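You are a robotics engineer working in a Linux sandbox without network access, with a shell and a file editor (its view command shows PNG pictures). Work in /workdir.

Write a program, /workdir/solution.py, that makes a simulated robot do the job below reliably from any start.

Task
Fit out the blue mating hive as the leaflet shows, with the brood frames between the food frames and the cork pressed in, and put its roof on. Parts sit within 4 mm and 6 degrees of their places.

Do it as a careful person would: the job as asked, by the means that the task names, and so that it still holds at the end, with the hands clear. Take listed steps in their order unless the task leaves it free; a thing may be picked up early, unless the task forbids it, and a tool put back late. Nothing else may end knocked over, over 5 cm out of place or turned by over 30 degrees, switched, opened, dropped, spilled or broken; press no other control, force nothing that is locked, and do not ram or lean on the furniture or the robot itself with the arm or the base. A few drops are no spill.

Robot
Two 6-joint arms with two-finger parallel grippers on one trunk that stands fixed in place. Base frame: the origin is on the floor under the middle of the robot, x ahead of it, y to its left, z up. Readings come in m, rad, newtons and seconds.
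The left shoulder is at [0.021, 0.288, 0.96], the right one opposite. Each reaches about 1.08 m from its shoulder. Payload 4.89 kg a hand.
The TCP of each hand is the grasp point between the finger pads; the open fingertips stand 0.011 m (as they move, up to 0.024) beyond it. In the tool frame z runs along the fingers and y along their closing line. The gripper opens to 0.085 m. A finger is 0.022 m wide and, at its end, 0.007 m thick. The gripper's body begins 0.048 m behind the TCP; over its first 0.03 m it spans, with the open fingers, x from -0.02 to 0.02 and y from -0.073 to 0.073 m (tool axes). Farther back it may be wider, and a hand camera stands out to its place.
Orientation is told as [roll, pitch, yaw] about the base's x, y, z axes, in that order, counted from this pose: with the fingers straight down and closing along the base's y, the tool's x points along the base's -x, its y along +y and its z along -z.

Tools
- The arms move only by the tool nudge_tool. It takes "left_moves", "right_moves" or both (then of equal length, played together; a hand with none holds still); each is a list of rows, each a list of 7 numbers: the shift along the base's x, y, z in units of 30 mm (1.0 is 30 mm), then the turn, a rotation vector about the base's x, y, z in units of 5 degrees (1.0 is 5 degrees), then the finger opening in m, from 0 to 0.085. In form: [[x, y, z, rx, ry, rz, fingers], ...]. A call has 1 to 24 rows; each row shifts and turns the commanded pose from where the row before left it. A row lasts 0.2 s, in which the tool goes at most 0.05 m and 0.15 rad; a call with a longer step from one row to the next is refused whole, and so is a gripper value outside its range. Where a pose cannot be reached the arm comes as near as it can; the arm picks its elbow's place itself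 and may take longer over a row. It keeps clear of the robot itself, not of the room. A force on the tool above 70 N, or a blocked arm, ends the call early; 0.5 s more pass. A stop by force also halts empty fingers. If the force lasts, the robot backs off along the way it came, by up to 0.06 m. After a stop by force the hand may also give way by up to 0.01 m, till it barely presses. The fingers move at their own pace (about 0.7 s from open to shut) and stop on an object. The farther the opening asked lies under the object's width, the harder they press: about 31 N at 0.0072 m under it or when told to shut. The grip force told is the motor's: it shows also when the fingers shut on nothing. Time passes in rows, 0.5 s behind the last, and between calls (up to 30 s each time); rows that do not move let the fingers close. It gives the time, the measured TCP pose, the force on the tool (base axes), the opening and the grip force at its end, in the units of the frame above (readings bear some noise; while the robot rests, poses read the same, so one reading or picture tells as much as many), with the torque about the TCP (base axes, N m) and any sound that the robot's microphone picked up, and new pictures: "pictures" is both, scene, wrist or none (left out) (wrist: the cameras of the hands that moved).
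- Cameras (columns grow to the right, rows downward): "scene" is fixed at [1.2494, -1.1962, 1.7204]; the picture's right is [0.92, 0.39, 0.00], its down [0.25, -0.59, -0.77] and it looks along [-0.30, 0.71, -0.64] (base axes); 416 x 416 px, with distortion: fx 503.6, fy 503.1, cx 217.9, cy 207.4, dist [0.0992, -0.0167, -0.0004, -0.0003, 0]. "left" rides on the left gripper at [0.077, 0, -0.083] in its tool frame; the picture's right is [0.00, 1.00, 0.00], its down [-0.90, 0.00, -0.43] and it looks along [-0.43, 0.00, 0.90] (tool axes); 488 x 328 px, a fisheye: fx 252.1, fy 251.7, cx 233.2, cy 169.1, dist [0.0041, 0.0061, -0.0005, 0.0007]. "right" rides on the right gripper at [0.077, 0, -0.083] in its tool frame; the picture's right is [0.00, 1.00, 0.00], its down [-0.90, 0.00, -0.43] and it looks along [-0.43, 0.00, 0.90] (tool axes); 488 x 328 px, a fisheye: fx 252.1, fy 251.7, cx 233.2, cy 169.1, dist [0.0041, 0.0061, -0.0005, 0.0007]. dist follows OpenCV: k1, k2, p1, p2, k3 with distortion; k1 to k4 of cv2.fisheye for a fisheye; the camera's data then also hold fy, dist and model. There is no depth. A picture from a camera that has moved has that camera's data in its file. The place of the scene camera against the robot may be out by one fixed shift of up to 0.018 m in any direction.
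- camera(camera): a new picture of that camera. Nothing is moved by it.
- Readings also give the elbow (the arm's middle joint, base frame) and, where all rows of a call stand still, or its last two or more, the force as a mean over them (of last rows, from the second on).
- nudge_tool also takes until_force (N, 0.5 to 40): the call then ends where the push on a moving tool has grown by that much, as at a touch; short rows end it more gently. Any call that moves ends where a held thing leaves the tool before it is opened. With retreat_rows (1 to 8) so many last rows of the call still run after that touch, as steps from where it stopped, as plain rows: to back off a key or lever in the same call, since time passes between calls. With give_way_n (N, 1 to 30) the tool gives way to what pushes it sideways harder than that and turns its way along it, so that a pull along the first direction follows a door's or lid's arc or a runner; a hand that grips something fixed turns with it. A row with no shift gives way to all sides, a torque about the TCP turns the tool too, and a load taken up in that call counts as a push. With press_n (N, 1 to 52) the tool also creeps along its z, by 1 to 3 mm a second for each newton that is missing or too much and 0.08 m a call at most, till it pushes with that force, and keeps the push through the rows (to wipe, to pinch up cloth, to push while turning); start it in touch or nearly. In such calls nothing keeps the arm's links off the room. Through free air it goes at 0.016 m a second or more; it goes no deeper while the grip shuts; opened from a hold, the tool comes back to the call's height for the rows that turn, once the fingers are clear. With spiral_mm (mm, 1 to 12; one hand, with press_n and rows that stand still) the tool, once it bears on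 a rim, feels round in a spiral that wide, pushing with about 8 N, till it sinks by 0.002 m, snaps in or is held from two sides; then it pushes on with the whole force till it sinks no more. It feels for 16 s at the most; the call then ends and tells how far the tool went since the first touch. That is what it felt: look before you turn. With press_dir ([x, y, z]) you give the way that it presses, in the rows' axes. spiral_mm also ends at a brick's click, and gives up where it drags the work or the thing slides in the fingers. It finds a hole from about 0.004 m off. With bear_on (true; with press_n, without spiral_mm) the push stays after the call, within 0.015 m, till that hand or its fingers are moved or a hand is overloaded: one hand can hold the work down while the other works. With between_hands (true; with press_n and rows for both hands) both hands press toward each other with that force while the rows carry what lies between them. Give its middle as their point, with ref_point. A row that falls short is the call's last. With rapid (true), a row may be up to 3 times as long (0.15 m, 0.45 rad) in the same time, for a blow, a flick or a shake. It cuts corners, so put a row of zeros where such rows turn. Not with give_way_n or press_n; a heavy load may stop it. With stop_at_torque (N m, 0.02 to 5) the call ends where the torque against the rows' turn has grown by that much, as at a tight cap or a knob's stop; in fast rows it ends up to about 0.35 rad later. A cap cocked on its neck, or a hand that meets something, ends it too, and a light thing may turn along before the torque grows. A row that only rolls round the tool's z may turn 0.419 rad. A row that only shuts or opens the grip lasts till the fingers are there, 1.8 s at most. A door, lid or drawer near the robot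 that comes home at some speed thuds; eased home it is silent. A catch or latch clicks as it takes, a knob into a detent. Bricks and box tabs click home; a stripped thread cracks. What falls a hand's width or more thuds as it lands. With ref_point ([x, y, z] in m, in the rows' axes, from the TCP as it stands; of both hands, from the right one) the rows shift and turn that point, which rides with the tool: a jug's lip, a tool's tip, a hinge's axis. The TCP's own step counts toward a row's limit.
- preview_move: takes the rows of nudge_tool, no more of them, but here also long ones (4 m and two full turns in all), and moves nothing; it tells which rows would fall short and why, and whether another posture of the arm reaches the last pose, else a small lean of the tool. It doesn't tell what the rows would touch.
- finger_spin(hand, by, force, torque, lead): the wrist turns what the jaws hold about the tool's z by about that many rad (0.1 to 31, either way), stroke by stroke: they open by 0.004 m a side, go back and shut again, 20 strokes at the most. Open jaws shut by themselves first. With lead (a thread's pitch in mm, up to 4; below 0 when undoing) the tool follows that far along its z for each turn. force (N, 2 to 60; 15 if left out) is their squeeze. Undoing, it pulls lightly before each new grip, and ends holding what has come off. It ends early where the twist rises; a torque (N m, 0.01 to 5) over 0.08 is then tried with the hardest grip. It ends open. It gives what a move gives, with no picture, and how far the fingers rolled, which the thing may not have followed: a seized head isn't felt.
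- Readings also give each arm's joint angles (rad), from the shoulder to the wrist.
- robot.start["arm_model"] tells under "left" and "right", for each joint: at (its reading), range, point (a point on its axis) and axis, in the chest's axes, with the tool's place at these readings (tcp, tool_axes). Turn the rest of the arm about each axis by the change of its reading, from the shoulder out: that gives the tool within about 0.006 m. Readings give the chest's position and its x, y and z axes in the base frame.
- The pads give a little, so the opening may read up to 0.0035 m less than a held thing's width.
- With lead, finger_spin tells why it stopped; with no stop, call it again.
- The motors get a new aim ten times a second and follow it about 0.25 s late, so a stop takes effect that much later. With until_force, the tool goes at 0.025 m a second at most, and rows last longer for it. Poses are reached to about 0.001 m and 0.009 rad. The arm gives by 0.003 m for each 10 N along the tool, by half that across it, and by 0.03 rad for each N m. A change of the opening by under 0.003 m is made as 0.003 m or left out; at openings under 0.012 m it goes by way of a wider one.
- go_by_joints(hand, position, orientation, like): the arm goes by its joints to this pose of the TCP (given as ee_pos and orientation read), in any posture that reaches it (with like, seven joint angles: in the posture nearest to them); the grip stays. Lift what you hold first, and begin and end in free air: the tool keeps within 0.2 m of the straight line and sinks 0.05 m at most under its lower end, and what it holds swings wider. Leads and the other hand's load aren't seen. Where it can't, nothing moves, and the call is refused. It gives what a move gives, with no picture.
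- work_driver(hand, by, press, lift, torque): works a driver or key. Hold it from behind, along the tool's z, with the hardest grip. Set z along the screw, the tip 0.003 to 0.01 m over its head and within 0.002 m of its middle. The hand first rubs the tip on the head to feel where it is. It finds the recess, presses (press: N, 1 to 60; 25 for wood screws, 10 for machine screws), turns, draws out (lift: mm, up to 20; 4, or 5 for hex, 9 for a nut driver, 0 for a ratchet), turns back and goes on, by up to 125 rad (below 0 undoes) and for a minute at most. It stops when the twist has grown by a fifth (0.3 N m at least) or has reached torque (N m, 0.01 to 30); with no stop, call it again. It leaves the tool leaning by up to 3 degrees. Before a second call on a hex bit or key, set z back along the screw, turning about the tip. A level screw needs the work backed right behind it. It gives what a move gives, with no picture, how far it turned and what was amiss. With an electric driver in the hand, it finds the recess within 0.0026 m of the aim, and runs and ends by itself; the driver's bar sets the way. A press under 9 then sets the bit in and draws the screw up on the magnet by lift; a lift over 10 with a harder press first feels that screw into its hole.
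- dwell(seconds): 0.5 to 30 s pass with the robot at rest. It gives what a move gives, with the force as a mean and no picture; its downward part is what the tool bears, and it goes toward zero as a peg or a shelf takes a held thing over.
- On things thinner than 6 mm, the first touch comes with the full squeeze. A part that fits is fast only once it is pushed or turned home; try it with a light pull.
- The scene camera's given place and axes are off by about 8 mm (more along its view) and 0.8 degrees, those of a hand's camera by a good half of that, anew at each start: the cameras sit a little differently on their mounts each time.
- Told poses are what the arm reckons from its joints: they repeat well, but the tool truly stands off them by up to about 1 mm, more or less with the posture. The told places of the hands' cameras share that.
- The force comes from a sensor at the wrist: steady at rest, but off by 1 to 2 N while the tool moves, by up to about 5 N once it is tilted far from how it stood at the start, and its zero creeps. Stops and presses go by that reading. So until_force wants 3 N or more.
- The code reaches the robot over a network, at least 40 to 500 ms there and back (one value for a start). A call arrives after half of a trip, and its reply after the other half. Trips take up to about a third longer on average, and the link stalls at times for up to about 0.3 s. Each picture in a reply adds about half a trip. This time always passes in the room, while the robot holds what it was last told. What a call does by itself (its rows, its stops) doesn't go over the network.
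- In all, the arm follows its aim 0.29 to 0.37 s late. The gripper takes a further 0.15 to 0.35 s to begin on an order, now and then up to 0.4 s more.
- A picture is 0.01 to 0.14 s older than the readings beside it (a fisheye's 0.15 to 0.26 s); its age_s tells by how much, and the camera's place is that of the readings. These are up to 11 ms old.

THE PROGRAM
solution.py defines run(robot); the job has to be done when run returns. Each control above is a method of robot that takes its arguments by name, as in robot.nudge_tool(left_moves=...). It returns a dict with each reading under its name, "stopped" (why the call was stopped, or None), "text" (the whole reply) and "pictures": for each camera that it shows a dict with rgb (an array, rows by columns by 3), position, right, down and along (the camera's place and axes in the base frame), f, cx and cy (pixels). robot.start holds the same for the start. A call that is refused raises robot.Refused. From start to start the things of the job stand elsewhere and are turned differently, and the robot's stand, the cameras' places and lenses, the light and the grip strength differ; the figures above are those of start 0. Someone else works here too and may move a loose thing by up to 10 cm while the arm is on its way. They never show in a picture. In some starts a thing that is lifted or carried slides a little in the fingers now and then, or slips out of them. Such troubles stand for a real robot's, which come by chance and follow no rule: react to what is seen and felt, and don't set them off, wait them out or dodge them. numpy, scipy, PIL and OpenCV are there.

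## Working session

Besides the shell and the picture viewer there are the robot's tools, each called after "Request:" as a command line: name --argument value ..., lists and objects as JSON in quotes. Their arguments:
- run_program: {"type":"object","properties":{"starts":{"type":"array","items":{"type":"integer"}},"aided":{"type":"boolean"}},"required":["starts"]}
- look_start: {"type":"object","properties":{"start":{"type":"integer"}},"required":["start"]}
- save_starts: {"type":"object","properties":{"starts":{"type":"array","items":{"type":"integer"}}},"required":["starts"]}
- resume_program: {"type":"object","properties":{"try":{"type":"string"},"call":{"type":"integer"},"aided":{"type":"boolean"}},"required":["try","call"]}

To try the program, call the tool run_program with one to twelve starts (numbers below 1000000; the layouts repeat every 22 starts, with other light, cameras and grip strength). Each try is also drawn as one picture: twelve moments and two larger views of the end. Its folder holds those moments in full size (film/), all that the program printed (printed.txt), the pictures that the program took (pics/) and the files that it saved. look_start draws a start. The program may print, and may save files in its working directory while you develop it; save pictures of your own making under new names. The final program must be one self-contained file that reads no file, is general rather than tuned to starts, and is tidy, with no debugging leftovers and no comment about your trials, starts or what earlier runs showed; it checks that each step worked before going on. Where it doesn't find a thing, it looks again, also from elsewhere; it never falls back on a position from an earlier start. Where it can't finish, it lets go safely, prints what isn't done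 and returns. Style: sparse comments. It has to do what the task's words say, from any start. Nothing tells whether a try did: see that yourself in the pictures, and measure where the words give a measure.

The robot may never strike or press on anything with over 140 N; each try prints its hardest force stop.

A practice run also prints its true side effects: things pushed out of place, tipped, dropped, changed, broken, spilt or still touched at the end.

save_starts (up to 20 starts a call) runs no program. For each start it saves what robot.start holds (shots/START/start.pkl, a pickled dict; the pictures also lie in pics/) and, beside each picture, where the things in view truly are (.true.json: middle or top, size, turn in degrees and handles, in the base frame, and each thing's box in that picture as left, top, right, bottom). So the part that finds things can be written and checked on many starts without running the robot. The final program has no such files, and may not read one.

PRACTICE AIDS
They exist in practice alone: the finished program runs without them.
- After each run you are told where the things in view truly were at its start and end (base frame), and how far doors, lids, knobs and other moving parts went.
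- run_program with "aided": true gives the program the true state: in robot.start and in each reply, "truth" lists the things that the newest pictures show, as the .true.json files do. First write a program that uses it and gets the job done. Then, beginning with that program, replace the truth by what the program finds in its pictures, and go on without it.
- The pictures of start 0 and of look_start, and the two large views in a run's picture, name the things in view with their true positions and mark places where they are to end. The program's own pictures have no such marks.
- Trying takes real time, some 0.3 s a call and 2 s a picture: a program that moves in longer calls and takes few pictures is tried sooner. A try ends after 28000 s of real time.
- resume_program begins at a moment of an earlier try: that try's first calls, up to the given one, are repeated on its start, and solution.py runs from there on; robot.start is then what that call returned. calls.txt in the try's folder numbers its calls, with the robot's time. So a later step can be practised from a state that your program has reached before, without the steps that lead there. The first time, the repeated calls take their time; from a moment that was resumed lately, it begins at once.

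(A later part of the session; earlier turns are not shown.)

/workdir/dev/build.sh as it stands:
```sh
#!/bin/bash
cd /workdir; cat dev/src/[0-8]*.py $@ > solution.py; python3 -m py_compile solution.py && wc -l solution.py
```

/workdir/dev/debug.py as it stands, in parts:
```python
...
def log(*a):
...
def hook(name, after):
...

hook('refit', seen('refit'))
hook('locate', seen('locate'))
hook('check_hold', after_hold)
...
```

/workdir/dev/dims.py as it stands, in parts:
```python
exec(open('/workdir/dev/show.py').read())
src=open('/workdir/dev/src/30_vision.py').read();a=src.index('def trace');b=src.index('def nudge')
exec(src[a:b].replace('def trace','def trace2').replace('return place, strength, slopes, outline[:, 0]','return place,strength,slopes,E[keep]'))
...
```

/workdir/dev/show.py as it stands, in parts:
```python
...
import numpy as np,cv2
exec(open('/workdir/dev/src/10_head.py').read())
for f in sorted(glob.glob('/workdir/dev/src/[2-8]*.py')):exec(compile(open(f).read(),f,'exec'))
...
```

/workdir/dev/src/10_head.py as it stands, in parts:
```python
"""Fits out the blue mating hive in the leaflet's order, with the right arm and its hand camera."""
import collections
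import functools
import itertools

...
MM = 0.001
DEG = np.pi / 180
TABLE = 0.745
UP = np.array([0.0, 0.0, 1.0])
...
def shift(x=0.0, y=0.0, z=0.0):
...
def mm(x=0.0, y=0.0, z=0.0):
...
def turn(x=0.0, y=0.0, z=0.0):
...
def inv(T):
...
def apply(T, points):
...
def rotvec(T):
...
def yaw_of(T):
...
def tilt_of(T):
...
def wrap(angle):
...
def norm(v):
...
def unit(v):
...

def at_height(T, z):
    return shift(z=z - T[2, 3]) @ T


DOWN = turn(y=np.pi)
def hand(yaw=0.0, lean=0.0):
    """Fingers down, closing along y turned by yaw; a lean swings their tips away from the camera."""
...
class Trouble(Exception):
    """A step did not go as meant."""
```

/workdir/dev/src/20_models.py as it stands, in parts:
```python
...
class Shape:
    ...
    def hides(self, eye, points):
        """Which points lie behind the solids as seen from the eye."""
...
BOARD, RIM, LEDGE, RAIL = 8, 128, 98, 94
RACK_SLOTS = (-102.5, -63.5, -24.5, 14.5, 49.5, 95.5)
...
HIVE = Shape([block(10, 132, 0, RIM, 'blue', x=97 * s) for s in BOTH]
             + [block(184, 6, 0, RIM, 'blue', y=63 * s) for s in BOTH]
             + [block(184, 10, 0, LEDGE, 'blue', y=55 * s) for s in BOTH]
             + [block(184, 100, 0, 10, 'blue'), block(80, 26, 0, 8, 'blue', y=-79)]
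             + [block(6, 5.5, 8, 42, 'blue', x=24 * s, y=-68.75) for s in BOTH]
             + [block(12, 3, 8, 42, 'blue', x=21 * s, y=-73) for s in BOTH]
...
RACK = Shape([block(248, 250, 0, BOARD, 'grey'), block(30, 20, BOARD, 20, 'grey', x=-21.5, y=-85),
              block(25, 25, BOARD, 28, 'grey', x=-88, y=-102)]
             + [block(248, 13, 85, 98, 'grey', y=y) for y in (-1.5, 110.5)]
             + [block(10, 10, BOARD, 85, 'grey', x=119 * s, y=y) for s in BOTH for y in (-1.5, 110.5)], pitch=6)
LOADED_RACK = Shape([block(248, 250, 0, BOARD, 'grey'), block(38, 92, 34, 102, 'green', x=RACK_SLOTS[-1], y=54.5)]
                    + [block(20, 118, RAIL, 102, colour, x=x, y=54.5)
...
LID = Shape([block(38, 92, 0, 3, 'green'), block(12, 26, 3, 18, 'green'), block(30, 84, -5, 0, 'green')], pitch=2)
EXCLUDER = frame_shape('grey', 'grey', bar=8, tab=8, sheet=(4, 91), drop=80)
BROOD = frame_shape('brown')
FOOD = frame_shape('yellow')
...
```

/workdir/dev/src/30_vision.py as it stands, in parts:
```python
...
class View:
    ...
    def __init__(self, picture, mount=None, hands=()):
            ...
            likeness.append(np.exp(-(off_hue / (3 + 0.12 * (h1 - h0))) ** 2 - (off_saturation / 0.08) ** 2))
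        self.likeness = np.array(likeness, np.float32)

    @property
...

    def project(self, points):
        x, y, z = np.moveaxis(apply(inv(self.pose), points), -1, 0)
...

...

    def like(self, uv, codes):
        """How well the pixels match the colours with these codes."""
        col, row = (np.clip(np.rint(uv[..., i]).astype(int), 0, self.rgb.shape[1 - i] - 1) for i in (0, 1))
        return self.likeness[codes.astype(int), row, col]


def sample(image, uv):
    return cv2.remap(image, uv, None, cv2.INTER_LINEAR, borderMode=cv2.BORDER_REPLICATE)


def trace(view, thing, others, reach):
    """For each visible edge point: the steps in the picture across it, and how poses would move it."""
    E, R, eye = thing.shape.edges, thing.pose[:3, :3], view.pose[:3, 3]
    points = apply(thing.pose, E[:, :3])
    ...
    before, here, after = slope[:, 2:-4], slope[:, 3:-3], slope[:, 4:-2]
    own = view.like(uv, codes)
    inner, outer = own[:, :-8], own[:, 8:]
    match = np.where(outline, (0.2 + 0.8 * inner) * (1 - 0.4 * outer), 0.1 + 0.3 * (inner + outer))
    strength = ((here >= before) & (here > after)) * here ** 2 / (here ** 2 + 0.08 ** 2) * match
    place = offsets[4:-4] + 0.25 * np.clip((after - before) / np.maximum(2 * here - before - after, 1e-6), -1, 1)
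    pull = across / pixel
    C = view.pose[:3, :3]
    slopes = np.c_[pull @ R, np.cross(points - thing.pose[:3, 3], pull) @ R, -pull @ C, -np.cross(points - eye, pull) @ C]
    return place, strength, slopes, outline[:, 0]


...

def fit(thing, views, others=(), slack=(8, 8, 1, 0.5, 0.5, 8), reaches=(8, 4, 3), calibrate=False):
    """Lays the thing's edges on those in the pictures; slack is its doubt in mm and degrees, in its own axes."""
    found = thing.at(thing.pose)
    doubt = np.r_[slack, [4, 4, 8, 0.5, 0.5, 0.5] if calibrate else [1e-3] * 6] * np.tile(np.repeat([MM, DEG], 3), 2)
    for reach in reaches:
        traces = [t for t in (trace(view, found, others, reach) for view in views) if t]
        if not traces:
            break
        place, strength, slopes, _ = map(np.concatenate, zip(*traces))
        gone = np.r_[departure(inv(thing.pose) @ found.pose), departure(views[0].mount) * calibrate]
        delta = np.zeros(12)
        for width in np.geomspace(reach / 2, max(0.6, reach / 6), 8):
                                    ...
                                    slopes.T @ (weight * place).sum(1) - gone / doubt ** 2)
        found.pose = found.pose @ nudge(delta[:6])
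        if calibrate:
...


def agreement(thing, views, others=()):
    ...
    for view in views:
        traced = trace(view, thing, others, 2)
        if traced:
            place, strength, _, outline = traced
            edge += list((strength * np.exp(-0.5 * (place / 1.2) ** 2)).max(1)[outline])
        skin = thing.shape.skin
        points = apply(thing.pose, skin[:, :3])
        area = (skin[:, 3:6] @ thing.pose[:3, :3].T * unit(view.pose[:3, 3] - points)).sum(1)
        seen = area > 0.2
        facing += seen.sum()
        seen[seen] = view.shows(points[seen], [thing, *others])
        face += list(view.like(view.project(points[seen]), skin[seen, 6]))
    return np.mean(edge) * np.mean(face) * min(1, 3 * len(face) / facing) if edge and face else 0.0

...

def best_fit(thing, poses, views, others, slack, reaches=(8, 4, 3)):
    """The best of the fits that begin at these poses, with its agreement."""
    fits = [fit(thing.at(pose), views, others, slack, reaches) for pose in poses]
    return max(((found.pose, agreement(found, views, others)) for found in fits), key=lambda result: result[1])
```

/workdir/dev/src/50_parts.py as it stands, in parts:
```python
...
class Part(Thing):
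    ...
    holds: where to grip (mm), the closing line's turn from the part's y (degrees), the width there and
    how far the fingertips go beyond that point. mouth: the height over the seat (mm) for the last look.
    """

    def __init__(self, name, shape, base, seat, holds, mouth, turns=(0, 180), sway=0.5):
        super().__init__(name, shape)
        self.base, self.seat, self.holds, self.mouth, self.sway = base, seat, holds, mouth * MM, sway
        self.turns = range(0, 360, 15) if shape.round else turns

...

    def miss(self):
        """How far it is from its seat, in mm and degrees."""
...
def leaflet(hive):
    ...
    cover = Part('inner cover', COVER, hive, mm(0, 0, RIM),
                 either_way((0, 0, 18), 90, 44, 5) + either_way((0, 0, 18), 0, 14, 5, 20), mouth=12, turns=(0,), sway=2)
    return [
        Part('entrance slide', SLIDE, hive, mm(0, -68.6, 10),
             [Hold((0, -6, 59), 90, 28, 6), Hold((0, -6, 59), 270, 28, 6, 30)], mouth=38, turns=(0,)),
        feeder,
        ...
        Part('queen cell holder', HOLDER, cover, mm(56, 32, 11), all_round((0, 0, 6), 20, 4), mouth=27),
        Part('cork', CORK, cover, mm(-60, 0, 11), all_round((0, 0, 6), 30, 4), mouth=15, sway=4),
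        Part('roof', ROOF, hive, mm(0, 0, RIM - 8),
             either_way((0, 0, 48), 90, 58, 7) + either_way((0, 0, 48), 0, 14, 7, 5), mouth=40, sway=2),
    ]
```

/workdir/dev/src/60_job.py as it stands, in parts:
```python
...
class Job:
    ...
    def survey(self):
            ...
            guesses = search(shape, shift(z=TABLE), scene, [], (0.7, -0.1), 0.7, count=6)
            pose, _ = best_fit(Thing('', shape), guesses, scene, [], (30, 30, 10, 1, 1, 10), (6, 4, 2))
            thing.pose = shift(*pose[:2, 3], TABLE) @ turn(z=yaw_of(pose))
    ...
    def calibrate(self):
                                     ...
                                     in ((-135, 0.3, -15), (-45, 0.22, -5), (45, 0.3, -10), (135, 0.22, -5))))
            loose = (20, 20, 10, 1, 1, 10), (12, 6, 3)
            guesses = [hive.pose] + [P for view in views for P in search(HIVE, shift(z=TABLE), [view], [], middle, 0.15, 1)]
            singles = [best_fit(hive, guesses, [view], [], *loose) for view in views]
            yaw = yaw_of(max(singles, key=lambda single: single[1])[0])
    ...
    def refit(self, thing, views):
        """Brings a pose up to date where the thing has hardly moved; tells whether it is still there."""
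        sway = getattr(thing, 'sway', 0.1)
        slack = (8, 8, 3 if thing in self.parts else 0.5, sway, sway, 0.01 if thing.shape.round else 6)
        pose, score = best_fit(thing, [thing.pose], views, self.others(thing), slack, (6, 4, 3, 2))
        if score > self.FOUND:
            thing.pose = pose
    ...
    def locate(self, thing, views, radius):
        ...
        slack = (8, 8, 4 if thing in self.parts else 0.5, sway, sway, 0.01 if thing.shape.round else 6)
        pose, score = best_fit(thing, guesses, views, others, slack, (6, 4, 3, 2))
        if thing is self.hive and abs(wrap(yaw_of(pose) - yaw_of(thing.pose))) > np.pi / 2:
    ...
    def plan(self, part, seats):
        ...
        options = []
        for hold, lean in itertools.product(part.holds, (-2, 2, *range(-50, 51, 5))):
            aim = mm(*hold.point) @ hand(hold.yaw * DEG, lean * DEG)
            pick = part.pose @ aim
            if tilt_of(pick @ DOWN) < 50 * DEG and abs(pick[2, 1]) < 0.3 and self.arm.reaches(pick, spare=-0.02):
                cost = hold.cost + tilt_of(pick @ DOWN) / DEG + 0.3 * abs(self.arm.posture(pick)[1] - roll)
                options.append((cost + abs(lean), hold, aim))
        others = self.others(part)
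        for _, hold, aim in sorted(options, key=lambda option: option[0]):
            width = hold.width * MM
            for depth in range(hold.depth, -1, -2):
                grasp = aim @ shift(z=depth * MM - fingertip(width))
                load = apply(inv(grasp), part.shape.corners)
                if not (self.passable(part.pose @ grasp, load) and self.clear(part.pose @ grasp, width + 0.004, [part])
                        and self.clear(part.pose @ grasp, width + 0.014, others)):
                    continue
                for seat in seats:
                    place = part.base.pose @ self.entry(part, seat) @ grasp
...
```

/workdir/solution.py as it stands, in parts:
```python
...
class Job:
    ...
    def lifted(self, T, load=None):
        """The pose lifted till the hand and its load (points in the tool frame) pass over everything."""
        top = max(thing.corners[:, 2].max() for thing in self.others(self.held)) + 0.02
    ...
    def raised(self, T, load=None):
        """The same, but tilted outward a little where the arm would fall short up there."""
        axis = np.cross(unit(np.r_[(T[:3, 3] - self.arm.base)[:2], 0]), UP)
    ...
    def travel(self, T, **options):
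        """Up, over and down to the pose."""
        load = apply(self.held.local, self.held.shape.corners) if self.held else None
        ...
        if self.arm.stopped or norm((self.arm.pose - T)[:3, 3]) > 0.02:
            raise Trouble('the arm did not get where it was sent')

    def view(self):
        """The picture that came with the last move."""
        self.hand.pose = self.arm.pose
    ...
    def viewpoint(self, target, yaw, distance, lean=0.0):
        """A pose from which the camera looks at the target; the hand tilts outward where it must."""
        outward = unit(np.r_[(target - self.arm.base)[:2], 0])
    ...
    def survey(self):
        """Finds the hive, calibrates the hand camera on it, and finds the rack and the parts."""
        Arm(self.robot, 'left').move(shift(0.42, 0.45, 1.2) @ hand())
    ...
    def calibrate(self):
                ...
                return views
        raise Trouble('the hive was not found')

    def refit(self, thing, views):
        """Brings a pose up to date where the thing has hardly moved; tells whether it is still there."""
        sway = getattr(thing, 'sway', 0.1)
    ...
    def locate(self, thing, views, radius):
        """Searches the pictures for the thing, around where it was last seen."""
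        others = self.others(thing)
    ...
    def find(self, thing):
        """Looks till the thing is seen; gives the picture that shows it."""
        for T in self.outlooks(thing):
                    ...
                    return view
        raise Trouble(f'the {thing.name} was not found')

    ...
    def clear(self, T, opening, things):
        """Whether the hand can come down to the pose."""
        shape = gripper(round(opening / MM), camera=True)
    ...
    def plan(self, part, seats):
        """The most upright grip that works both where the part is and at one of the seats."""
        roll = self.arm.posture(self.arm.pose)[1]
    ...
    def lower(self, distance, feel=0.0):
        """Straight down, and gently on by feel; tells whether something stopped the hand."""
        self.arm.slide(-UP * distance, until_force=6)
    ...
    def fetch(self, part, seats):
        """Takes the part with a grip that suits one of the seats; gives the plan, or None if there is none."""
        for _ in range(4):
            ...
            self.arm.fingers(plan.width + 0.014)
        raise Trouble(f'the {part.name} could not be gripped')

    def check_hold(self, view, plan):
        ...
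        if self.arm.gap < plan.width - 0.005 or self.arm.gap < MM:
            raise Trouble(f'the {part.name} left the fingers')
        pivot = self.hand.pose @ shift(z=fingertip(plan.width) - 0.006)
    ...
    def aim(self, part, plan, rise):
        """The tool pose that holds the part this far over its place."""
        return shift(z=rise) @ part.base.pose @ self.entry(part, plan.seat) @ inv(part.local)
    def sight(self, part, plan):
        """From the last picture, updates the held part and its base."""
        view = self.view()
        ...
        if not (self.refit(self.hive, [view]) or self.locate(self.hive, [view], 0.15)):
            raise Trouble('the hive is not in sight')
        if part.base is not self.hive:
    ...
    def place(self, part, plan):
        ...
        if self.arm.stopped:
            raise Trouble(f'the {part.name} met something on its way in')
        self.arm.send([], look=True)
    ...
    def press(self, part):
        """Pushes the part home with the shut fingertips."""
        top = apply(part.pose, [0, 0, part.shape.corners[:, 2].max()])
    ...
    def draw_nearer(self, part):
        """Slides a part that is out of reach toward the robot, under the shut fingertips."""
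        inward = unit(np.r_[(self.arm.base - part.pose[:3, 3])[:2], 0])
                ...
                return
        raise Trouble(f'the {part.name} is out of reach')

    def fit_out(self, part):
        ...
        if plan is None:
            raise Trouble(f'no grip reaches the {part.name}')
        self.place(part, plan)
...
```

View /workdir/view/m.png

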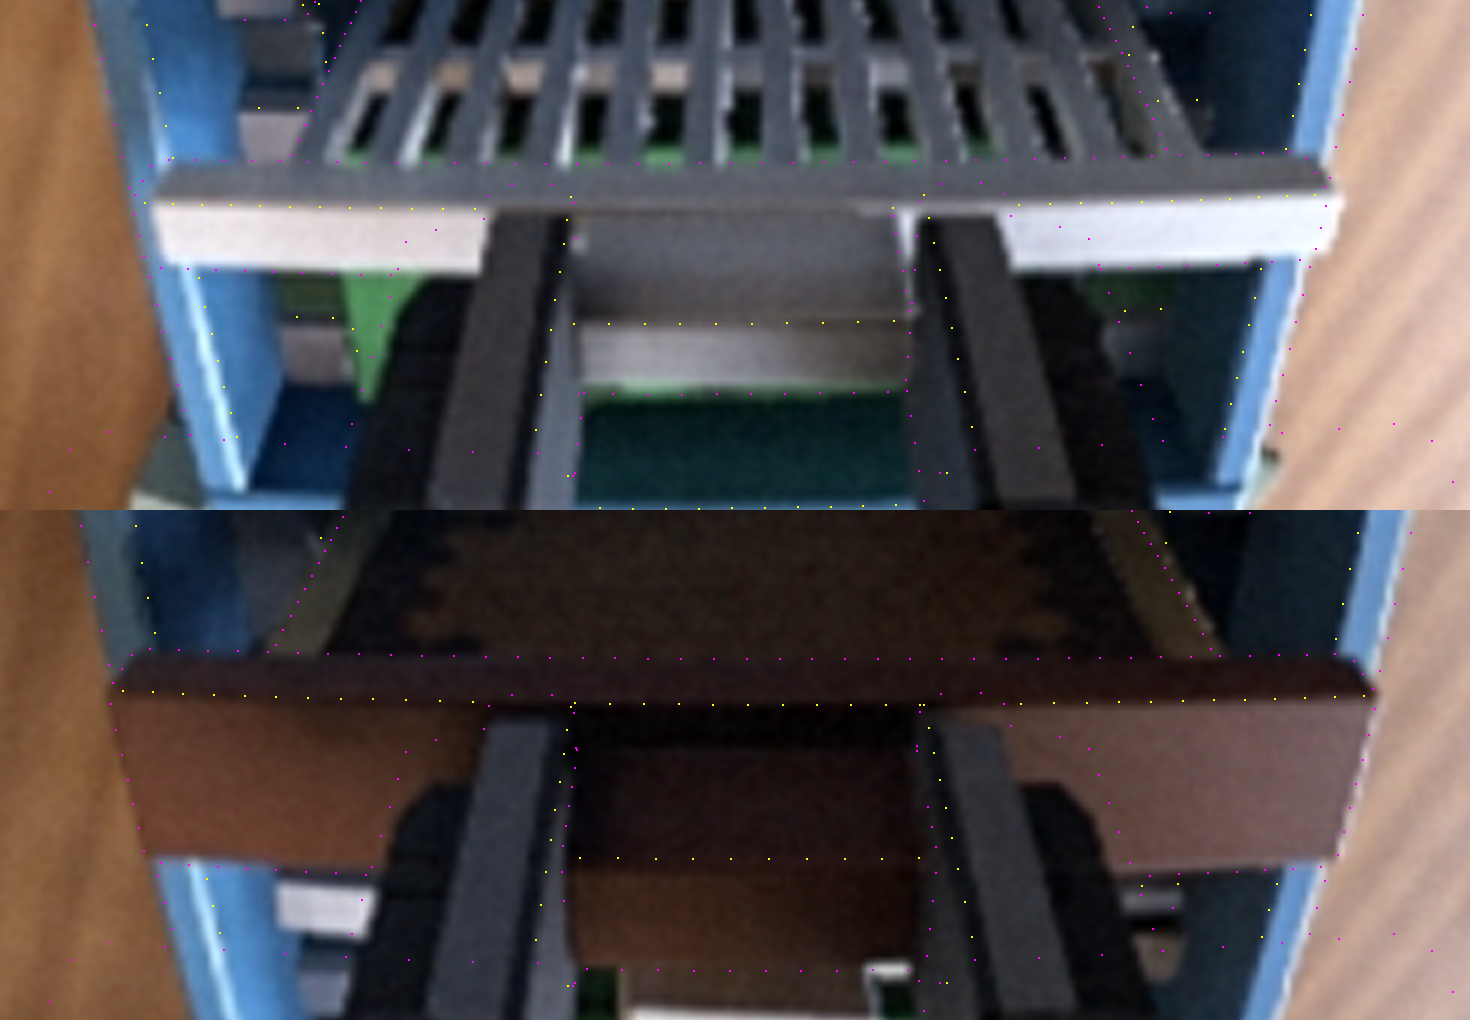

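```bash
cd /workdir; python3 - <<'E'
def sub(p,*pairs):
    s=open(p).read()
    for a,b in pairs:
        assert s.count(a)==1,(a,s.count(a))
        s=s.replace(a,b)
    open(p,'w').write(s)
sub('dev/src/20_models.py',("sheet=(4, 91)","sheet=(4, 96)"))
sub('dev/src/30_vision.py',
("""        self.likeness = np.array(likeness, np.float32)
""","""        dark = np.clip((80 - value) / 70, 0, 0.6)
        self.likeness = np.maximum(likeness, dark).astype(np.float32)
"""),
("""    def like(self, uv, codes):
        \"\"\"How well the pixels match the colours with these codes.\"\"\"
        col, row = (np.clip(np.rint(uv[..., i]).astype(int), 0, self.rgb.shape[1 - i] - 1) for i in (0, 1))
        return self.likeness[codes.astype(int), row, col]
""","""    def like(self, uv, codes, rise=1.0):
        \"\"\"How well the pixels match the colours with these codes. A face that does not look up may be tinged.\"\"\"
        col, row = (np.clip(np.rint(uv[..., i]).astype(int), 0, self.rgb.shape[1 - i] - 1) for i in (0, 1))
        return np.maximum(self.likeness[codes.astype(int), row, col], 0.35 * (1 - np.clip(rise, 0, 1)))
"""),
("""def trace(view, thing, others, reach):
    \"\"\"For each visible edge point: the steps in the picture across it, and how poses would move it.\"\"\"
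""","""def trace(view, thing, others, reach):
    \"\"\"For each visible edge point: the steps in the picture across it, and its pixels per metre across it.\"\"\"
"""),
("""    own = view.like(uv, codes)
    inner, outer = own[:, :-8], own[:, 8:]
""","""    inner = view.like(uv[:, :-8], codes, np.where(front[0], n[:, 2], m[:, 2])[keep, None])
    outer = view.like(uv[:, 8:], codes)
"""),
("""    pull = across / pixel
    C = view.pose[:3, :3]
    slopes = np.c_[pull @ R, np.cross(points - thing.pose[:3, 3], pull) @ R, -pull @ C, -np.cross(points - eye, pull) @ C]
    return place, strength, slopes, outline[:, 0]
""","""    return Trace(place, strength, points, across / pixel, outline[:, 0])


def leverage(traced, frame):
    \"\"\"How small shifts and turns in the frame's axes move the traced edges.\"\"\"
    return np.c_[traced.pull @ frame[:3, :3], np.cross(traced.points - frame[:3, 3], traced.pull) @ frame[:3, :3]]
"""),
("def sample(image, uv):","Trace = collections.namedtuple('Trace', 'place strength points pull outline')\n\n\ndef sample(image, uv):"),
("""def fit(thing, views, others=(), slack=(8, 8, 1, 0.5, 0.5, 8), reaches=(8, 4, 3), calibrate=False):
    \"\"\"Lays the thing's edges on those in the pictures; slack is its doubt in mm and degrees, in its own axes.\"\"\"
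    found = thing.at(thing.pose)
""","""def fit(thing, views, others, slack, reaches=(6, 4, 3, 2), pivot=np.eye(4), calibrate=False):
    \"\"\"Lays the thing's edges on those in the pictures; slack is its doubt in mm and degrees about its pivot.\"\"\"
    found = thing.at(thing.pose)
"""),
("""        traces = [t for t in (trace(view, found, others, reach) for view in views) if t]
        if not traces:
            break
        place, strength, slopes, _ = map(np.concatenate, zip(*traces))
        gone = np.r_[departure(inv(thing.pose) @ found.pose), departure(views[0].mount) * calibrate]
""","""        rows = [(t.place, t.strength, np.c_[leverage(t, found.pose @ pivot), -leverage(t, view.pose)])
                for view in views if (t := trace(view, found, others, reach))]
        if not rows:
            break
        place, strength, slopes = map(np.concatenate, zip(*rows))
        gone = np.r_[departure(inv(thing.pose @ pivot) @ found.pose @ pivot), departure(views[0].mount) * calibrate]
"""),
("found.pose = found.pose @ nudge(delta[:6])","found.pose = found.pose @ pivot @ nudge(delta[:6]) @ inv(pivot)"),
("""        traced = trace(view, thing, others, 2)
        if traced:
            place, strength, _, outline = traced
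            edge += list((strength * np.exp(-0.5 * (place / 1.2) ** 2)).max(1)[outline])
        skin = thing.shape.skin
        points = apply(thing.pose, skin[:, :3])
        area = (skin[:, 3:6] @ thing.pose[:3, :3].T * unit(view.pose[:3, 3] - points)).sum(1)
        seen = area > 0.2
""","""        if t := trace(view, thing, others, 2):
            edge += list((t.strength * np.exp(-0.5 * (t.place / 1.2) ** 2)).max(1)[t.outline])
        skin = thing.shape.skin
        points, normals = apply(thing.pose, skin[:, :3]), skin[:, 3:6] @ thing.pose[:3, :3].T
        seen = (normals * unit(view.pose[:3, 3] - points)).sum(1) > 0.2
"""),
("skin[seen, 6]))","skin[seen, 6], normals[seen, 2]))"),
("min(1, 3 * len(face) / facing)","min(1, 8 * len(face) / facing)"),
("""def best_fit(thing, poses, views, others, slack, reaches=(8, 4, 3)):
    \"\"\"The best of the fits that begin at these poses, with its agreement.\"\"\"
    fits = [fit(thing.at(pose), views, others, slack, reaches) for pose in poses]
    return max(((found.pose, agreement(found, views, others)) for found in fits), key=lambda result: result[1])
""","""def best_fit(thing, poses, views, others, slack, **options):
    \"\"\"The best of the fits that begin at these poses, with its agreement.\"\"\"
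    fits = [fit(thing.at(pose), views, others, slack, **options) for pose in poses]
    return max(((found.pose, agreement(found, views, others)) for found in fits), key=lambda result: result[1], default=(None, 0))
"""),
("""    def project(self, points):""","""    def moved(self, T):
        \"\"\"The same camera and hand after a motion, to foresee what it will show.\"\"\"
        view = copy.copy(self)
        view.told, view.hands = T @ self.told, [thing.at(T @ thing.pose) for thing in self.hands]
        return view

    def project(self, points):"""),
)
sub('dev/src/10_head.py',("import collections\n","import collections\nimport copy\n"))
sub('dev/src/60_job.py',
("scene, [], (30, 30, 10, 1, 1, 10), (6, 4, 2))","scene, [], (30, 30, 10, 1, 1, 10))"),
("""            loose = (20, 20, 10, 1, 1, 10), (12, 6, 3)
""",""),
("[view], [], *loose)","[view], [], (20, 20, 10, 1, 1, 10), reaches=(12, 6, 3))"),
("""        sway = getattr(thing, 'sway', 0.1)
        slack = (8, 8, 3 if thing in self.parts else 0.5, sway, sway, 0.01 if thing.shape.round else 6)
        pose, score = best_fit(thing, [thing.pose], views, self.others(thing), slack, (6, 4, 3, 2))
""","""        sway = getattr(thing, 'sway', 0.15)
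        slack = (8, 8, 3 if thing in self.parts else 1, sway, sway, 0.01 if thing.shape.round else 6)
        guess = thing.pose if thing in self.parts else shift(*thing.pose[:2, 3], TABLE) @ turn(z=yaw_of(thing.pose))
        pose, score = best_fit(thing, [guess], views, self.others(thing), slack)
"""),
("guesses, views, others, slack, (6, 4, 3, 2))","guesses, views, others, slack)"),
("""        for hold, lean in itertools.product(part.holds, (-2, 2, *range(-50, 51, 5))):
            aim = mm(*hold.point) @ hand(hold.yaw * DEG, lean * DEG)
            pick = part.pose @ aim
            if tilt_of(pick @ DOWN) < 50 * DEG and abs(pick[2, 1]) < 0.3 and self.arm.reaches(pick, spare=-0.02):
                cost = hold.cost + tilt_of(pick @ DOWN) / DEG + 0.3 * abs(self.arm.posture(pick)[1] - roll)
                options.append((cost + abs(lean), hold, aim))
        others = self.others(part)
        for _, hold, aim in sorted(options, key=lambda option: option[0]):
""","""        for hold, lean in itertools.product(part.holds, (-2, 2, *range(-50, 51, 5))):
            aim = mm(*hold.point) @ hand(hold.yaw * DEG, lean * DEG)
            pick = part.pose @ aim
            if tilt_of(pick @ DOWN) < 50 * DEG and abs(pick[2, 1]) < 0.3 and self.arm.reaches(pick, spare=-0.02):
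                cost = hold.cost + tilt_of(pick @ DOWN) / DEG + abs(lean) + 0.3 * abs(self.arm.posture(pick)[1] - roll)
                eyes = [norm((part.base.pose @ seat @ aim @ self.camera - self.hive.pose)[:2, 3]) for seat in seats]
                options += [(cost + 20 * eye + 0.01 * k, hold, aim, seats[k]) for k, eye in enumerate(eyes)
                            if self.arm.reaches(part.base.pose @ seats[k] @ aim, spare=-0.02)]
        others = self.others(part)

        @functools.cache
        def takes(number, depth):
            hold, aim = 0, 0

        for _, hold, aim, seat in sorted(options, key=lambda option: option[0]):
"""),
)
E
grep -n "def plan" dev/src/60_job.py
```

```text
192:    def plan(self, part, seats):
```

```bash
cd /workdir; cat > dev/src/60_job.py <<'E'


# ---------------------------------------------------------------- the job

class Job:
    FOUND = 0.15
    LEANS = (-2, 2, *range(-50, 51, 5))
    DITHER = ((0, 0), (0, 0), (1.2, 0), (-1.2, 0), (0, 1.2), (0, -1.2), (2.4, 0), (-2.4, 0), (0, 2.4), (0, -2.4))

    def __init__(self, robot):
        self.robot = robot
        self.arm = Arm(robot, 'right')
        self.mount = np.eye(4)
        self.camera = inv(self.arm.pose) @ View(robot.start['pictures']['right']).told
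        self.hand = Thing('hand', gripper(85), self.arm.pose)
        self.hive, self.rack = Thing('hive', HIVE), Thing('rack', RACK)
        self.parts = leaflet(self.hive)
        self.held = None

    def others(self, *things):
        return [t for t in (self.hive, self.rack, *self.parts) if t.local is not None and t not in things]

    # -------- moving about

    def lifted(self, T, load=None):
        """The pose lifted till the hand and its load (points in the tool frame) pass over everything."""
        if load is None:
            load = apply(self.held.local, self.held.shape.corners) if self.held else np.empty((0, 3))
        top = max(thing.corners[:, 2].max() for thing in self.others(self.held)) + 0.02
        return shift(z=max(0, top - apply(T, np.r_[gripper(20).corners, load])[:, 2].min())) @ T

    def raised(self, T, load=None):
        """The same, but tilted outward a little where the arm would fall short up there."""
        axis = np.cross(unit(np.r_[(T[:3, 3] - self.arm.base)[:2], 0]), UP)
        for tilt in range(0, 15, 2):
            P = self.lifted(shift(*T[:3, 3]) @ turn(*axis * tilt * DEG) @ shift(*-T[:3, 3]) @ T, load)
            if self.arm.posture(P)[0] > Arm.SPARE:
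                break
        return P

    def travel(self, T, **options):
        """Up, over and down to the pose."""
        start, end = self.raised(self.arm.pose), self.raised(T)
        self.arm.move(start, *map(self.raised, self.arm.line(start, end)), T, **options)
        if self.arm.stopped or norm((self.arm.pose - T)[:3, 3]) > 0.02:
            raise Trouble('the arm did not get where it was sent')

    def view(self):
        """The picture that came with the last move."""
        self.hand.pose = self.arm.pose
        fingers = Thing('hand', gripper(round(self.arm.gap / MM)), self.arm.pose)
        return View(self.arm.reply['pictures']['right'], self.mount, [fingers])

    def viewpoint(self, target, yaw, distance, lean=0.0):
        """A pose from which the camera looks at the target; the hand tilts outward where it must."""
        outward = unit(np.r_[(target - self.arm.base)[:2], 0])
        for tilt in range(0, 60, 5):
            T = turn(*np.cross(outward, UP) * tilt * DEG) @ hand(yaw, lean)
            T = self.lifted(shift(*(target - apply(T @ self.camera, [0, 0, distance]))) @ T)
            if self.arm.reaches(T):
                return T
        return None

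    def look_from(self, *poses):
        views = []
        for T in poses:
            if T is not None:
                self.travel(T, look=True)
                views.append(self.view())
        return views

    # -------- finding things

    def survey(self):
        """Finds the hive, calibrates the hand camera on it, and finds the rack and the parts."""
        Arm(self.robot, 'left').move(shift(0.42, 0.45, 1.2) @ hand())
        scene = [View(self.robot.start['pictures']['scene'])]
        for thing, shape in ((self.hive, HIVE), (self.rack, LOADED_RACK)):
            guesses = search(shape, shift(z=TABLE), scene, [], (0.7, -0.1), 0.7, count=6)
            thing.pose = on_table(best_fit(Thing('', shape), guesses, scene, [], (30, 30, 10, 1, 1, 10))[0])
        views = self.calibrate()

        target = apply(self.rack.pose, [0, 0, 0.05])
        views += self.look_from(self.viewpoint(target, yaw_of(self.rack.pose) + np.pi / 2, 0.36, -20 * DEG))
        self.locate(self.rack, views[-1:], 0.15)
        for part in self.parts:
            self.locate(part, views if part.shape in (COVER, ROOF) else views[-1:], 0.5)

    def calibrate(self):
        hive = self.hive
        for _ in range(3):
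            middle = apply(hive.pose, [0, 0, RIM * MM])
            bearing = self.arm.posture(shift(*middle) @ hand())[2]
            views = self.look_from(*(self.viewpoint(middle, bearing + yaw * DEG, distance, lean * DEG) for yaw, distance, lean
                                     in ((-135, 0.3, -15), (-45, 0.22, -5), (45, 0.3, -10), (135, 0.22, -5))))
            guesses = [hive.pose] + [P for view in views for P in search(HIVE, shift(z=TABLE), [view], [], middle, 0.15, 1)]
            singles = [best_fit(hive, guesses, [view], [], (20, 20, 10, 1, 1, 10), reaches=(12, 6, 3)) for view in views]
            yaw = yaw_of(max(singles, key=lambda single: single[1])[0])
            middle = np.median([pose[:2, 3] for pose, _ in singles], 0)
            trials = []
            for flip in (0, np.pi):
                self.mount[:] = np.eye(4)
                found = fit(hive.at(shift(*middle, TABLE) @ turn(z=yaw + flip)), views, [],
                            (8, 8, 0.3, 0.1, 0.1, 8), (14, 8, 4, 3, 2), calibrate=True)
                trials.append(([agreement(found, [view]) for view in views], found.pose, self.mount.copy()))
            scores, hive.pose, self.mount[:] = max(trials, key=lambda trial: sum(trial[0]))
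            if min(scores) > 0.3:
                return views
        raise Trouble('the hive was not found')

    def match(self, thing, guesses, views):
        """Takes the best fit from these guesses as the thing's pose, if the pictures bear it out."""
        depth, sway = (3, thing.sway) if thing in self.parts else (1, 0.15)
        slack = (8, 8, depth, sway, sway, 0.01 if thing.shape.round else 6)
        pose, score = best_fit(thing, guesses, views, self.others(thing), slack)
        if score > self.FOUND:
            thing.pose = pose
        return score > self.FOUND

    def refit(self, thing, views):
        """Brings a pose up to date where the thing has hardly moved; tells whether it is still there."""
        return self.match(thing, [thing.pose if thing in self.parts else on_table(thing.pose)], views)

    def locate(self, thing, views, radius):
        """Searches the pictures for the thing, around where it was last seen."""
        others = self.others(thing)
        centre = (self.rack if thing.local is None and thing.shape not in (COVER, ROOF) else
                  self.hive if thing.local is None else thing).pose[:3, 3]
        if thing.shape in (FEEDER, EXCLUDER, BROOD, FOOD):
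            guesses = [self.rack.pose @ mm(x, 54.5, RAIL) for x in RACK_SLOTS]
        elif thing.shape is SLIDE:
            guesses = [self.rack.pose @ mm(-21.5, -85, BOARD)]
        else:
            guesses = []
            for tilt in (0, 74) if thing.shape is HOLDER else (0,):
                rest = turn(y=tilt * DEG)
                floor = TABLE + (0.005 if thing in self.parts else 0) - apply(rest, thing.shape.corners)[:, 2].min()
                guesses += search(thing.shape, shift(z=floor) @ rest, views, others, centre, radius, 3)
        if thing is self.hive:
            guesses = [P @ turn(z=np.pi * (abs(wrap(yaw_of(P) - yaw_of(thing.pose))) > np.pi / 2)) for P in guesses]
        return self.match(thing, [P for P in guesses if all(norm((P - t.pose)[:3, 3]) > 0.012 for t in others)], views)

    def outlooks(self, thing):
        """Poses from which to look at the thing's last place, the best first."""
        middle = thing.corners.mean(0)
        distance = 0.22 + norm(thing.corners - middle).max() * 0.7
        skin = thing.shape.skin[::3]
        points, normals = apply(thing.pose, skin[:, :3]), skin[:, 3:6] @ thing.pose[:3, :3].T
        rated = []
        for k in range(4):
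            T = self.viewpoint(middle, yaw_of(thing.pose) + (k + 0.5) * np.pi / 2, distance, 5 * DEG)
            if T is not None:
                eye = (T @ self.camera)[:3, 3]
                area = np.maximum((normals * unit(eye - points)).sum(1), 0)
                for other in self.others(self.held):
                    area[other.shape.hides(apply(inv(other.pose), eye), apply(inv(other.pose), points))] = 0
                spin = abs(self.arm.posture(T)[1] - self.arm.posture(self.arm.pose)[1])
                rated.append((area.sum() * (1 - 0.04 * spin), T))
        return [T for _, T in sorted(rated, key=lambda pair: -pair[0])]

    def sweep(self):
        """Poses that look all round the rack and the hive."""
        for anchor, k in itertools.product((self.rack, self.hive), range(4)):
            side = anchor.pose @ turn(z=k * np.pi / 2)
            yield self.viewpoint(apply(side, [-0.13, 0, 0]), yaw_of(side), 0.35, -15 * DEG)

    def find(self, thing):
        """Looks till the thing is seen; gives the picture that shows it."""
        for T in itertools.chain([] if thing.local is None else self.outlooks(thing)[:3], self.sweep()):
            for view in self.look_from(T):
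                if thing.local is not None and self.refit(thing, [view]) or self.locate(thing, [view], 0.3):
                    return view
        raise Trouble(f'the {thing.name} was not found')

    # -------- planning a grip

    def clear(self, T, opening, things):
        """Whether the hand can come down to the pose."""
        shape = gripper(round(opening / MM), camera=True)
        wrist, _ = self.arm.wrist_joints(T)
        if apply(T, shape.corners)[:, 2].min() < TABLE + MM or wrist[:, 2].min() < TABLE + 0.07:
            return False
        return all(thing.shape.distance(apply(inv(thing.pose), wrist)).min() > 0.065
                   and all(Thing('hand', shape, shift(z=z) @ T).clearance(thing) > MM for z in (0, 0.015, 0.04))
                   for thing in things)

    def passable(self, T, load=None):
        return self.arm.reaches(T, shift(z=0.02) @ T, self.raised(T, load))

    def plan(self, part, seats):
        """The most upright grip that works both where the part is and at one of the seats."""
        roll = self.arm.posture(self.arm.pose)[1]
        options = []
        for hold, lean in itertools.product(part.holds, self.LEANS):
            aim = mm(*hold.point) @ hand(hold.yaw * DEG, lean * DEG)
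            pick = part.pose @ aim
            if tilt_of(pick @ DOWN) < 50 * DEG and abs(pick[2, 1]) < 0.3 and self.arm.reaches(pick, spare=-0.02):
                cost = hold.cost + tilt_of(pick @ DOWN) / DEG + abs(lean) + 0.3 * abs(self.arm.posture(pick)[1] - roll)
                outside = norm((part.base.pose @ seats[0] @ aim @ self.camera - self.hive.pose)[:2, 3])
                options.append((cost + 20 * outside, hold, aim))
        others = self.others(part)
        for _, hold, aim in sorted(options, key=lambda option: option[0]):
            width = hold.width * MM
            for depth in range(hold.depth, -1, -2):
                grasp = aim @ shift(z=depth * MM - fingertip(width))
                load = apply(inv(grasp), part.shape.corners)
                if not (self.passable(part.pose @ grasp, load) and self.clear(part.pose @ grasp, width + 0.004, [part])
                        and self.clear(part.pose @ grasp, width + 0.014, others)):
                    continue
                for seat in seats:
                    place = part.base.pose @ part.entry(seat) @ grasp
                    straight = part.shape is SLIDE or self.arm.reaches(self.lifted(place, load))
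                    if straight and self.passable(place, load) and self.clear(place, width + 0.008, others):
                        return Plan(grasp, width, seat)
        return None

    # -------- taking

    def lower(self, distance, feel=0.0):
        """Straight down, and gently on by feel; tells whether something stopped the hand."""
        self.arm.slide(-UP * distance, until_force=6)
        if feel and not self.arm.stopped:
            self.arm.slide(-UP * feel, step=MM, until_force=3.5)
        return bool(self.arm.stopped)

    def fetch(self, part, seats):
        """Takes the part with a grip that suits one of the seats; gives the plan, or None if there is none."""
        for _ in range(4):
            first = self.find(part)
            plan = self.plan(part, seats)
            if plan is None:
                return None
            before = part.pose
            self.travel(shift(z=0.045) @ part.pose @ plan.grasp, grip=plan.width + 0.014, look=True)
            second = self.view()
            if not self.refit(part, [second]) or norm((part.pose - before)[:2, 3]) > 0.008:
                continue
            self.refit(part, [first, second])
            target = part.pose @ plan.grasp
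            self.arm.move(shift(z=0.03) @ target)
            self.arm.move(shift(z=0.03) @ target)
            if self.lower(self.arm.pose[2, 3] - target[2, 3]):
                continue
            self.arm.fingers(max(0.0, plan.width - 0.012))
            if abs(self.arm.gap - plan.width) < 0.004 and self.arm.gap > MM:
                self.hand.pose = self.arm.pose
                part.ride(self.hand)
                part.local, self.held = inv(plan.grasp), part
                self.arm.slide(UP * 0.03, step=0.01)
                return plan
            self.arm.fingers(plan.width + 0.014)
        raise Trouble(f'the {part.name} could not be gripped')

    def check_hold(self, view, plan):
        """Measures how the part sits between the fingers, which leave it free to slide and to swing."""
        part = self.held
        if self.arm.gap < plan.width - 0.005 or self.arm.gap < MM:
            raise Trouble(f'the {part.name} left the fingers')
        pads = shift(z=fingertip(plan.width) - 0.005)
        x, _, z, _, swing, _ = departure(inv(pads) @ part.local @ plan.grasp @ pads)
        guesses = [self.hand.pose @ pads @ shift(x, 0, z + sink * MM) @ turn(y=swing + angle * DEG) @ inv(plan.grasp @ pads)
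                   for sink, angle in ((0, 0), (5, 0), (0, -6), (0, 6))]
        pose, score = best_fit(part, guesses, [view], self.others(part), (2, 0.25, 2, 0.3, 2, 0.3), pivot=plan.grasp @ pads)
        if score > self.FOUND:
            part.pose = pose

    # -------- placing

    def aim(self, part, plan, rise, aside=(0, 0)):
        """The tool pose that holds the part this far over its place."""
        return shift(z=rise) @ part.base.pose @ mm(*aside) @ part.entry(plan.seat) @ inv(part.local)

    def glance(self, T):
        """A pose near this one from which the camera sees much of the hive, past what the hand holds."""
        self.arm.send([], look=True)
        view, points = self.view(), apply(self.hive.pose, HIVE.edges[::3, :3])
        rated = []
        for x, y, z in itertools.product((-0.06, -0.03, 0), (-0.2, -0.1, 0, 0.1, 0.2), (0, 0.06)):
            P = self.raised(shift(z=z) @ T @ shift(x, y))
            if self.arm.reaches(P):
                seen = view.moved(P @ inv(self.arm.pose)).shows(points, [self.held.at(P @ self.held.local), self.hive])
                rated.append((seen.sum(), P))
        return max(rated, key=lambda pair: pair[0], default=(0, T))[1]

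    def sight(self, part, plan):
        """From the last picture, updates the held part and its base."""
        view = self.view()
        self.check_hold(view, plan)
        if not (self.refit(self.hive, [view]) or self.locate(self.hive, [view], 0.15)):
            raise Trouble('the hive is not in sight')
        if part.base is not self.hive:
            self.refit(part.base, [view])

    def trim(self, part, target):
        """Goes to the tool pose, with the part's origin as near to its aim as the arm steps."""
        self.arm.move(target)
        for _ in range(3):
            error = (target @ part.local - self.arm.pose @ part.local)[:3, 3] * [1, 1, 0]
            if abs(error).max() < 0.55 * MM:
                break
            self.arm.slide(np.rint(error / MM) * MM)

    def place(self, part, plan):
        bulky = part.shape in (COVER, ROOF)
        rise = part.mouth
        above = self.raised(self.aim(part, plan, rise))
        self.travel(self.glance(above) if bulky else above, look=True)
        self.sight(part, plan)
        off_wall = -4 * (part.shape is SLIDE)
        self.arm.move(self.raised(self.aim(part, plan, rise, (0, 3 * off_wall))))
        self.arm.move(self.aim(part, plan, rise, (0, off_wall)), step=0.02, until_force=6)
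        if self.arm.stopped:
            raise Trouble(f'the {part.name} met something on its way in')
        for aside in self.DITHER:
            self.arm.send([], look=True)
            if bulky:
                self.check_hold(self.view(), plan)
            else:
                self.sight(part, plan)
            self.trim(part, self.aim(part, plan, rise, aside))
            self.lower(rise - 0.002, feel=0.0 if part.shape is SLIDE else 0.02)
            height = (self.arm.pose @ part.local - self.aim(part, plan, 0) @ part.local)[2, 3]
            if height < part.leeway:
                return self.let_go(part, plan.width)
            rise = height + 0.005
            self.arm.slide(UP * 0.005)
        raise Trouble(f'the {part.name} does not go in')

    def let_go(self, part, width):
        self.hand.pose = self.arm.pose
        part.ride(None)
        self.held = None
        self.arm.fingers(width + 0.008)
        self.arm.slide(UP * 0.05, step=0.015)

    def seated(self, part):
        """Whether the part is seen to sit in its place; in doubt, it is looked at from elsewhere too."""
        part.ride(part.base)
        guesses = [min(part.seats(), key=lambda seat: norm(rotvec(inv(seat) @ part.local))), part.local]
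        views = []
        for T in [self.arm.pose] * (part.shape not in (COVER, ROOF)) + self.outlooks(part)[:2]:
            views += self.look_from(T)
            self.refit(self.hive, views)
            if self.match(part, [part.base.pose @ guess for guess in guesses], views):
                distance, angle = part.miss()
                if distance < 2.8 and angle < 3:
                    return True
        return False

    def press(self, part):
        """Pushes the part home with the shut fingertips."""
        top = apply(part.pose, [0, 0, part.shape.corners[:, 2].max()])
        self.arm.move(shift(*top + UP * 0.02) @ hand(yaw_of(self.arm.pose @ DOWN)) @ shift(z=-fingertip(0)), grip=0.0)
        self.arm.fingers(0.0)
        self.lower(0.016, feel=0.012)
        self.arm.send([], hold=8, press_n=40)
        self.arm.slide(UP * 0.07, step=0.015)
        self.arm.fingers(0.05)

    def draw_nearer(self, part):
        """Slides a part that is out of reach toward the robot, under the shut fingertips."""
        inward = unit(np.r_[(self.arm.base - part.pose[:3, 3])[:2], 0])
        ways = [apply(turn(z=angle * DEG), 0.06 * inward) for angle in (0, 20, -20, 40, -40, 60, -60)]
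        way = next((w for w in ways if all(part.at(shift(*w) @ part.pose).clearance(t) > 0.015 for t in self.others(part))), None)
        top = part.shape.edges[np.argmax(norm(part.shape.edges[:, :2]) + part.shape.edges[:, 2]), 2]
        for tilt, reach, angle in itertools.product(range(0, 41, 5), (0.03, 0.045), range(0, 360, 30)):
            spot = apply(part.pose, [reach * np.cos(angle * DEG), reach * np.sin(angle * DEG), top])
            T = shift(*spot + UP * 0.012) @ hand(np.arctan2(-inward[1], -inward[0]), -tilt * DEG) @ shift(z=-fingertip(0))
            if way is not None and self.passable(T) and self.clear(T, 0.0, self.others()) and self.clear(shift(*way) @ T, 0.0, self.others(part)):
                self.travel(T, grip=0.0)
                self.arm.fingers(0.0)
                self.lower(0.002, feel=0.016)
                self.arm.send([(way * 0, way * 0)] * 3 + [(way / 12, way * 0)] * 12, press_n=13, press_dir=[0, 0, -1])
                self.arm.slide(UP * 0.05, step=0.01)
                part.pose = shift(*way) @ part.pose
                return
        raise Trouble(f'the {part.name} is out of reach')

    def fit_out(self, part):
        for _ in range(3):
            plan = self.fetch(part, part.seats())
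            if plan is None and part.shape is COVER:
                plan = self.fetch(part, [part.seat @ turn(z=k * np.pi / 12) for k in range(24)])
                self.place(part, plan)
                part.ride(self.hive)
                plan = self.fetch(part, part.seats())
            for _ in range(3):
                if plan is None and part.shape is ROOF:
                    self.draw_nearer(part)
                    plan = self.fetch(part, part.seats())
            if plan is None:
                raise Trouble(f'no grip reaches the {part.name}')
            self.place(part, plan)
            if part.shape is CORK:
                self.press(part)
            if self.seated(part) or part.shape in (ROOF, CORK, HOLDER, COVER):
                return
        raise Trouble(f'the {part.name} does not sit right')


def run(robot):
    job = Job(robot)
    job.survey()
    for part in job.parts:
        job.fit_out(part)
E
python3 - <<'E'
def sub(p,*pairs):
    s=open(p).read()
    for a,b in pairs:
        assert s.count(a)==1,(a,s.count(a))
        s=s.replace(a,b)
    open(p,'w').write(s)
sub('dev/src/10_head.py',("""def at_height(T, z):
    return shift(z=z - T[2, 3]) @ T
""","""def on_table(T):
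    return shift(*T[:2, 3], TABLE) @ turn(z=yaw_of(T))
"""))
sub('dev/src/50_parts.py',
("how far the fingertips go beyond that point. mouth: the height over the seat (mm) for the last look.\n","how far the fingertips go beyond that point. mouth: the height (mm) for the last look before it goes in.\n    leeway: how high (mm) it may stop and still be in.\n"),
("turns=(0, 180), sway=0.5):","turns=(0, 180), sway=1, leeway=3):"),
("""        self.base, self.seat, self.holds, self.mouth, self.sway = base, seat, holds, mouth * MM, sway
""","""        self.base, self.seat, self.holds, self.sway = base, seat, holds, sway
        self.mouth, self.leeway = mouth * MM, leeway * MM
"""),
("""    def miss(self):""","""    def entry(self, seat):
        \"\"\"Where the part is let go. The slide goes part way into its guides, leaning off the wall.\"\"\"
        return seat @ mm(z=24) @ turn(x=4 * DEG) if self.shape is SLIDE else seat

    def miss(self):"""),
("270, 28, 6, 30)], mouth=38, turns=(0,))","270, 28, 6, 40)], mouth=14, turns=(0,), leeway=5)"),
("either_way((0, 0, 18), 90, 44, 5) + either_way((0, 0, 18), 0, 14, 5, 20), mouth=12, turns=(0,), sway=2)","either_way((0, 0, 18), 0, 14, 5) + either_way((0, 0, 18), 90, 44, 5, 8), mouth=12, turns=(0,), sway=2, leeway=30)"),
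("mouth=15, sway=4)","mouth=15, sway=4, leeway=30)"),
("either_way((0, 0, 48), 90, 58, 7) + either_way((0, 0, 48), 0, 14, 7, 5), mouth=40, sway=2)","either_way((0, 0, 48), 0, 14, 7) + either_way((0, 0, 48), 90, 58, 7, 8), mouth=40, sway=2, leeway=30)"),
)
sub('dev/debug.py',("hook('refit', seen('refit'))\nhook('locate', seen('locate'))","hook('match', seen('match'))\nhook('locate', lambda self, r, dt, thing, *a: log('  ^locate', f'{dt:.1f}s'))"))
E
dev/build.sh dev/debug.py
```

```text
1185 solution.py
```

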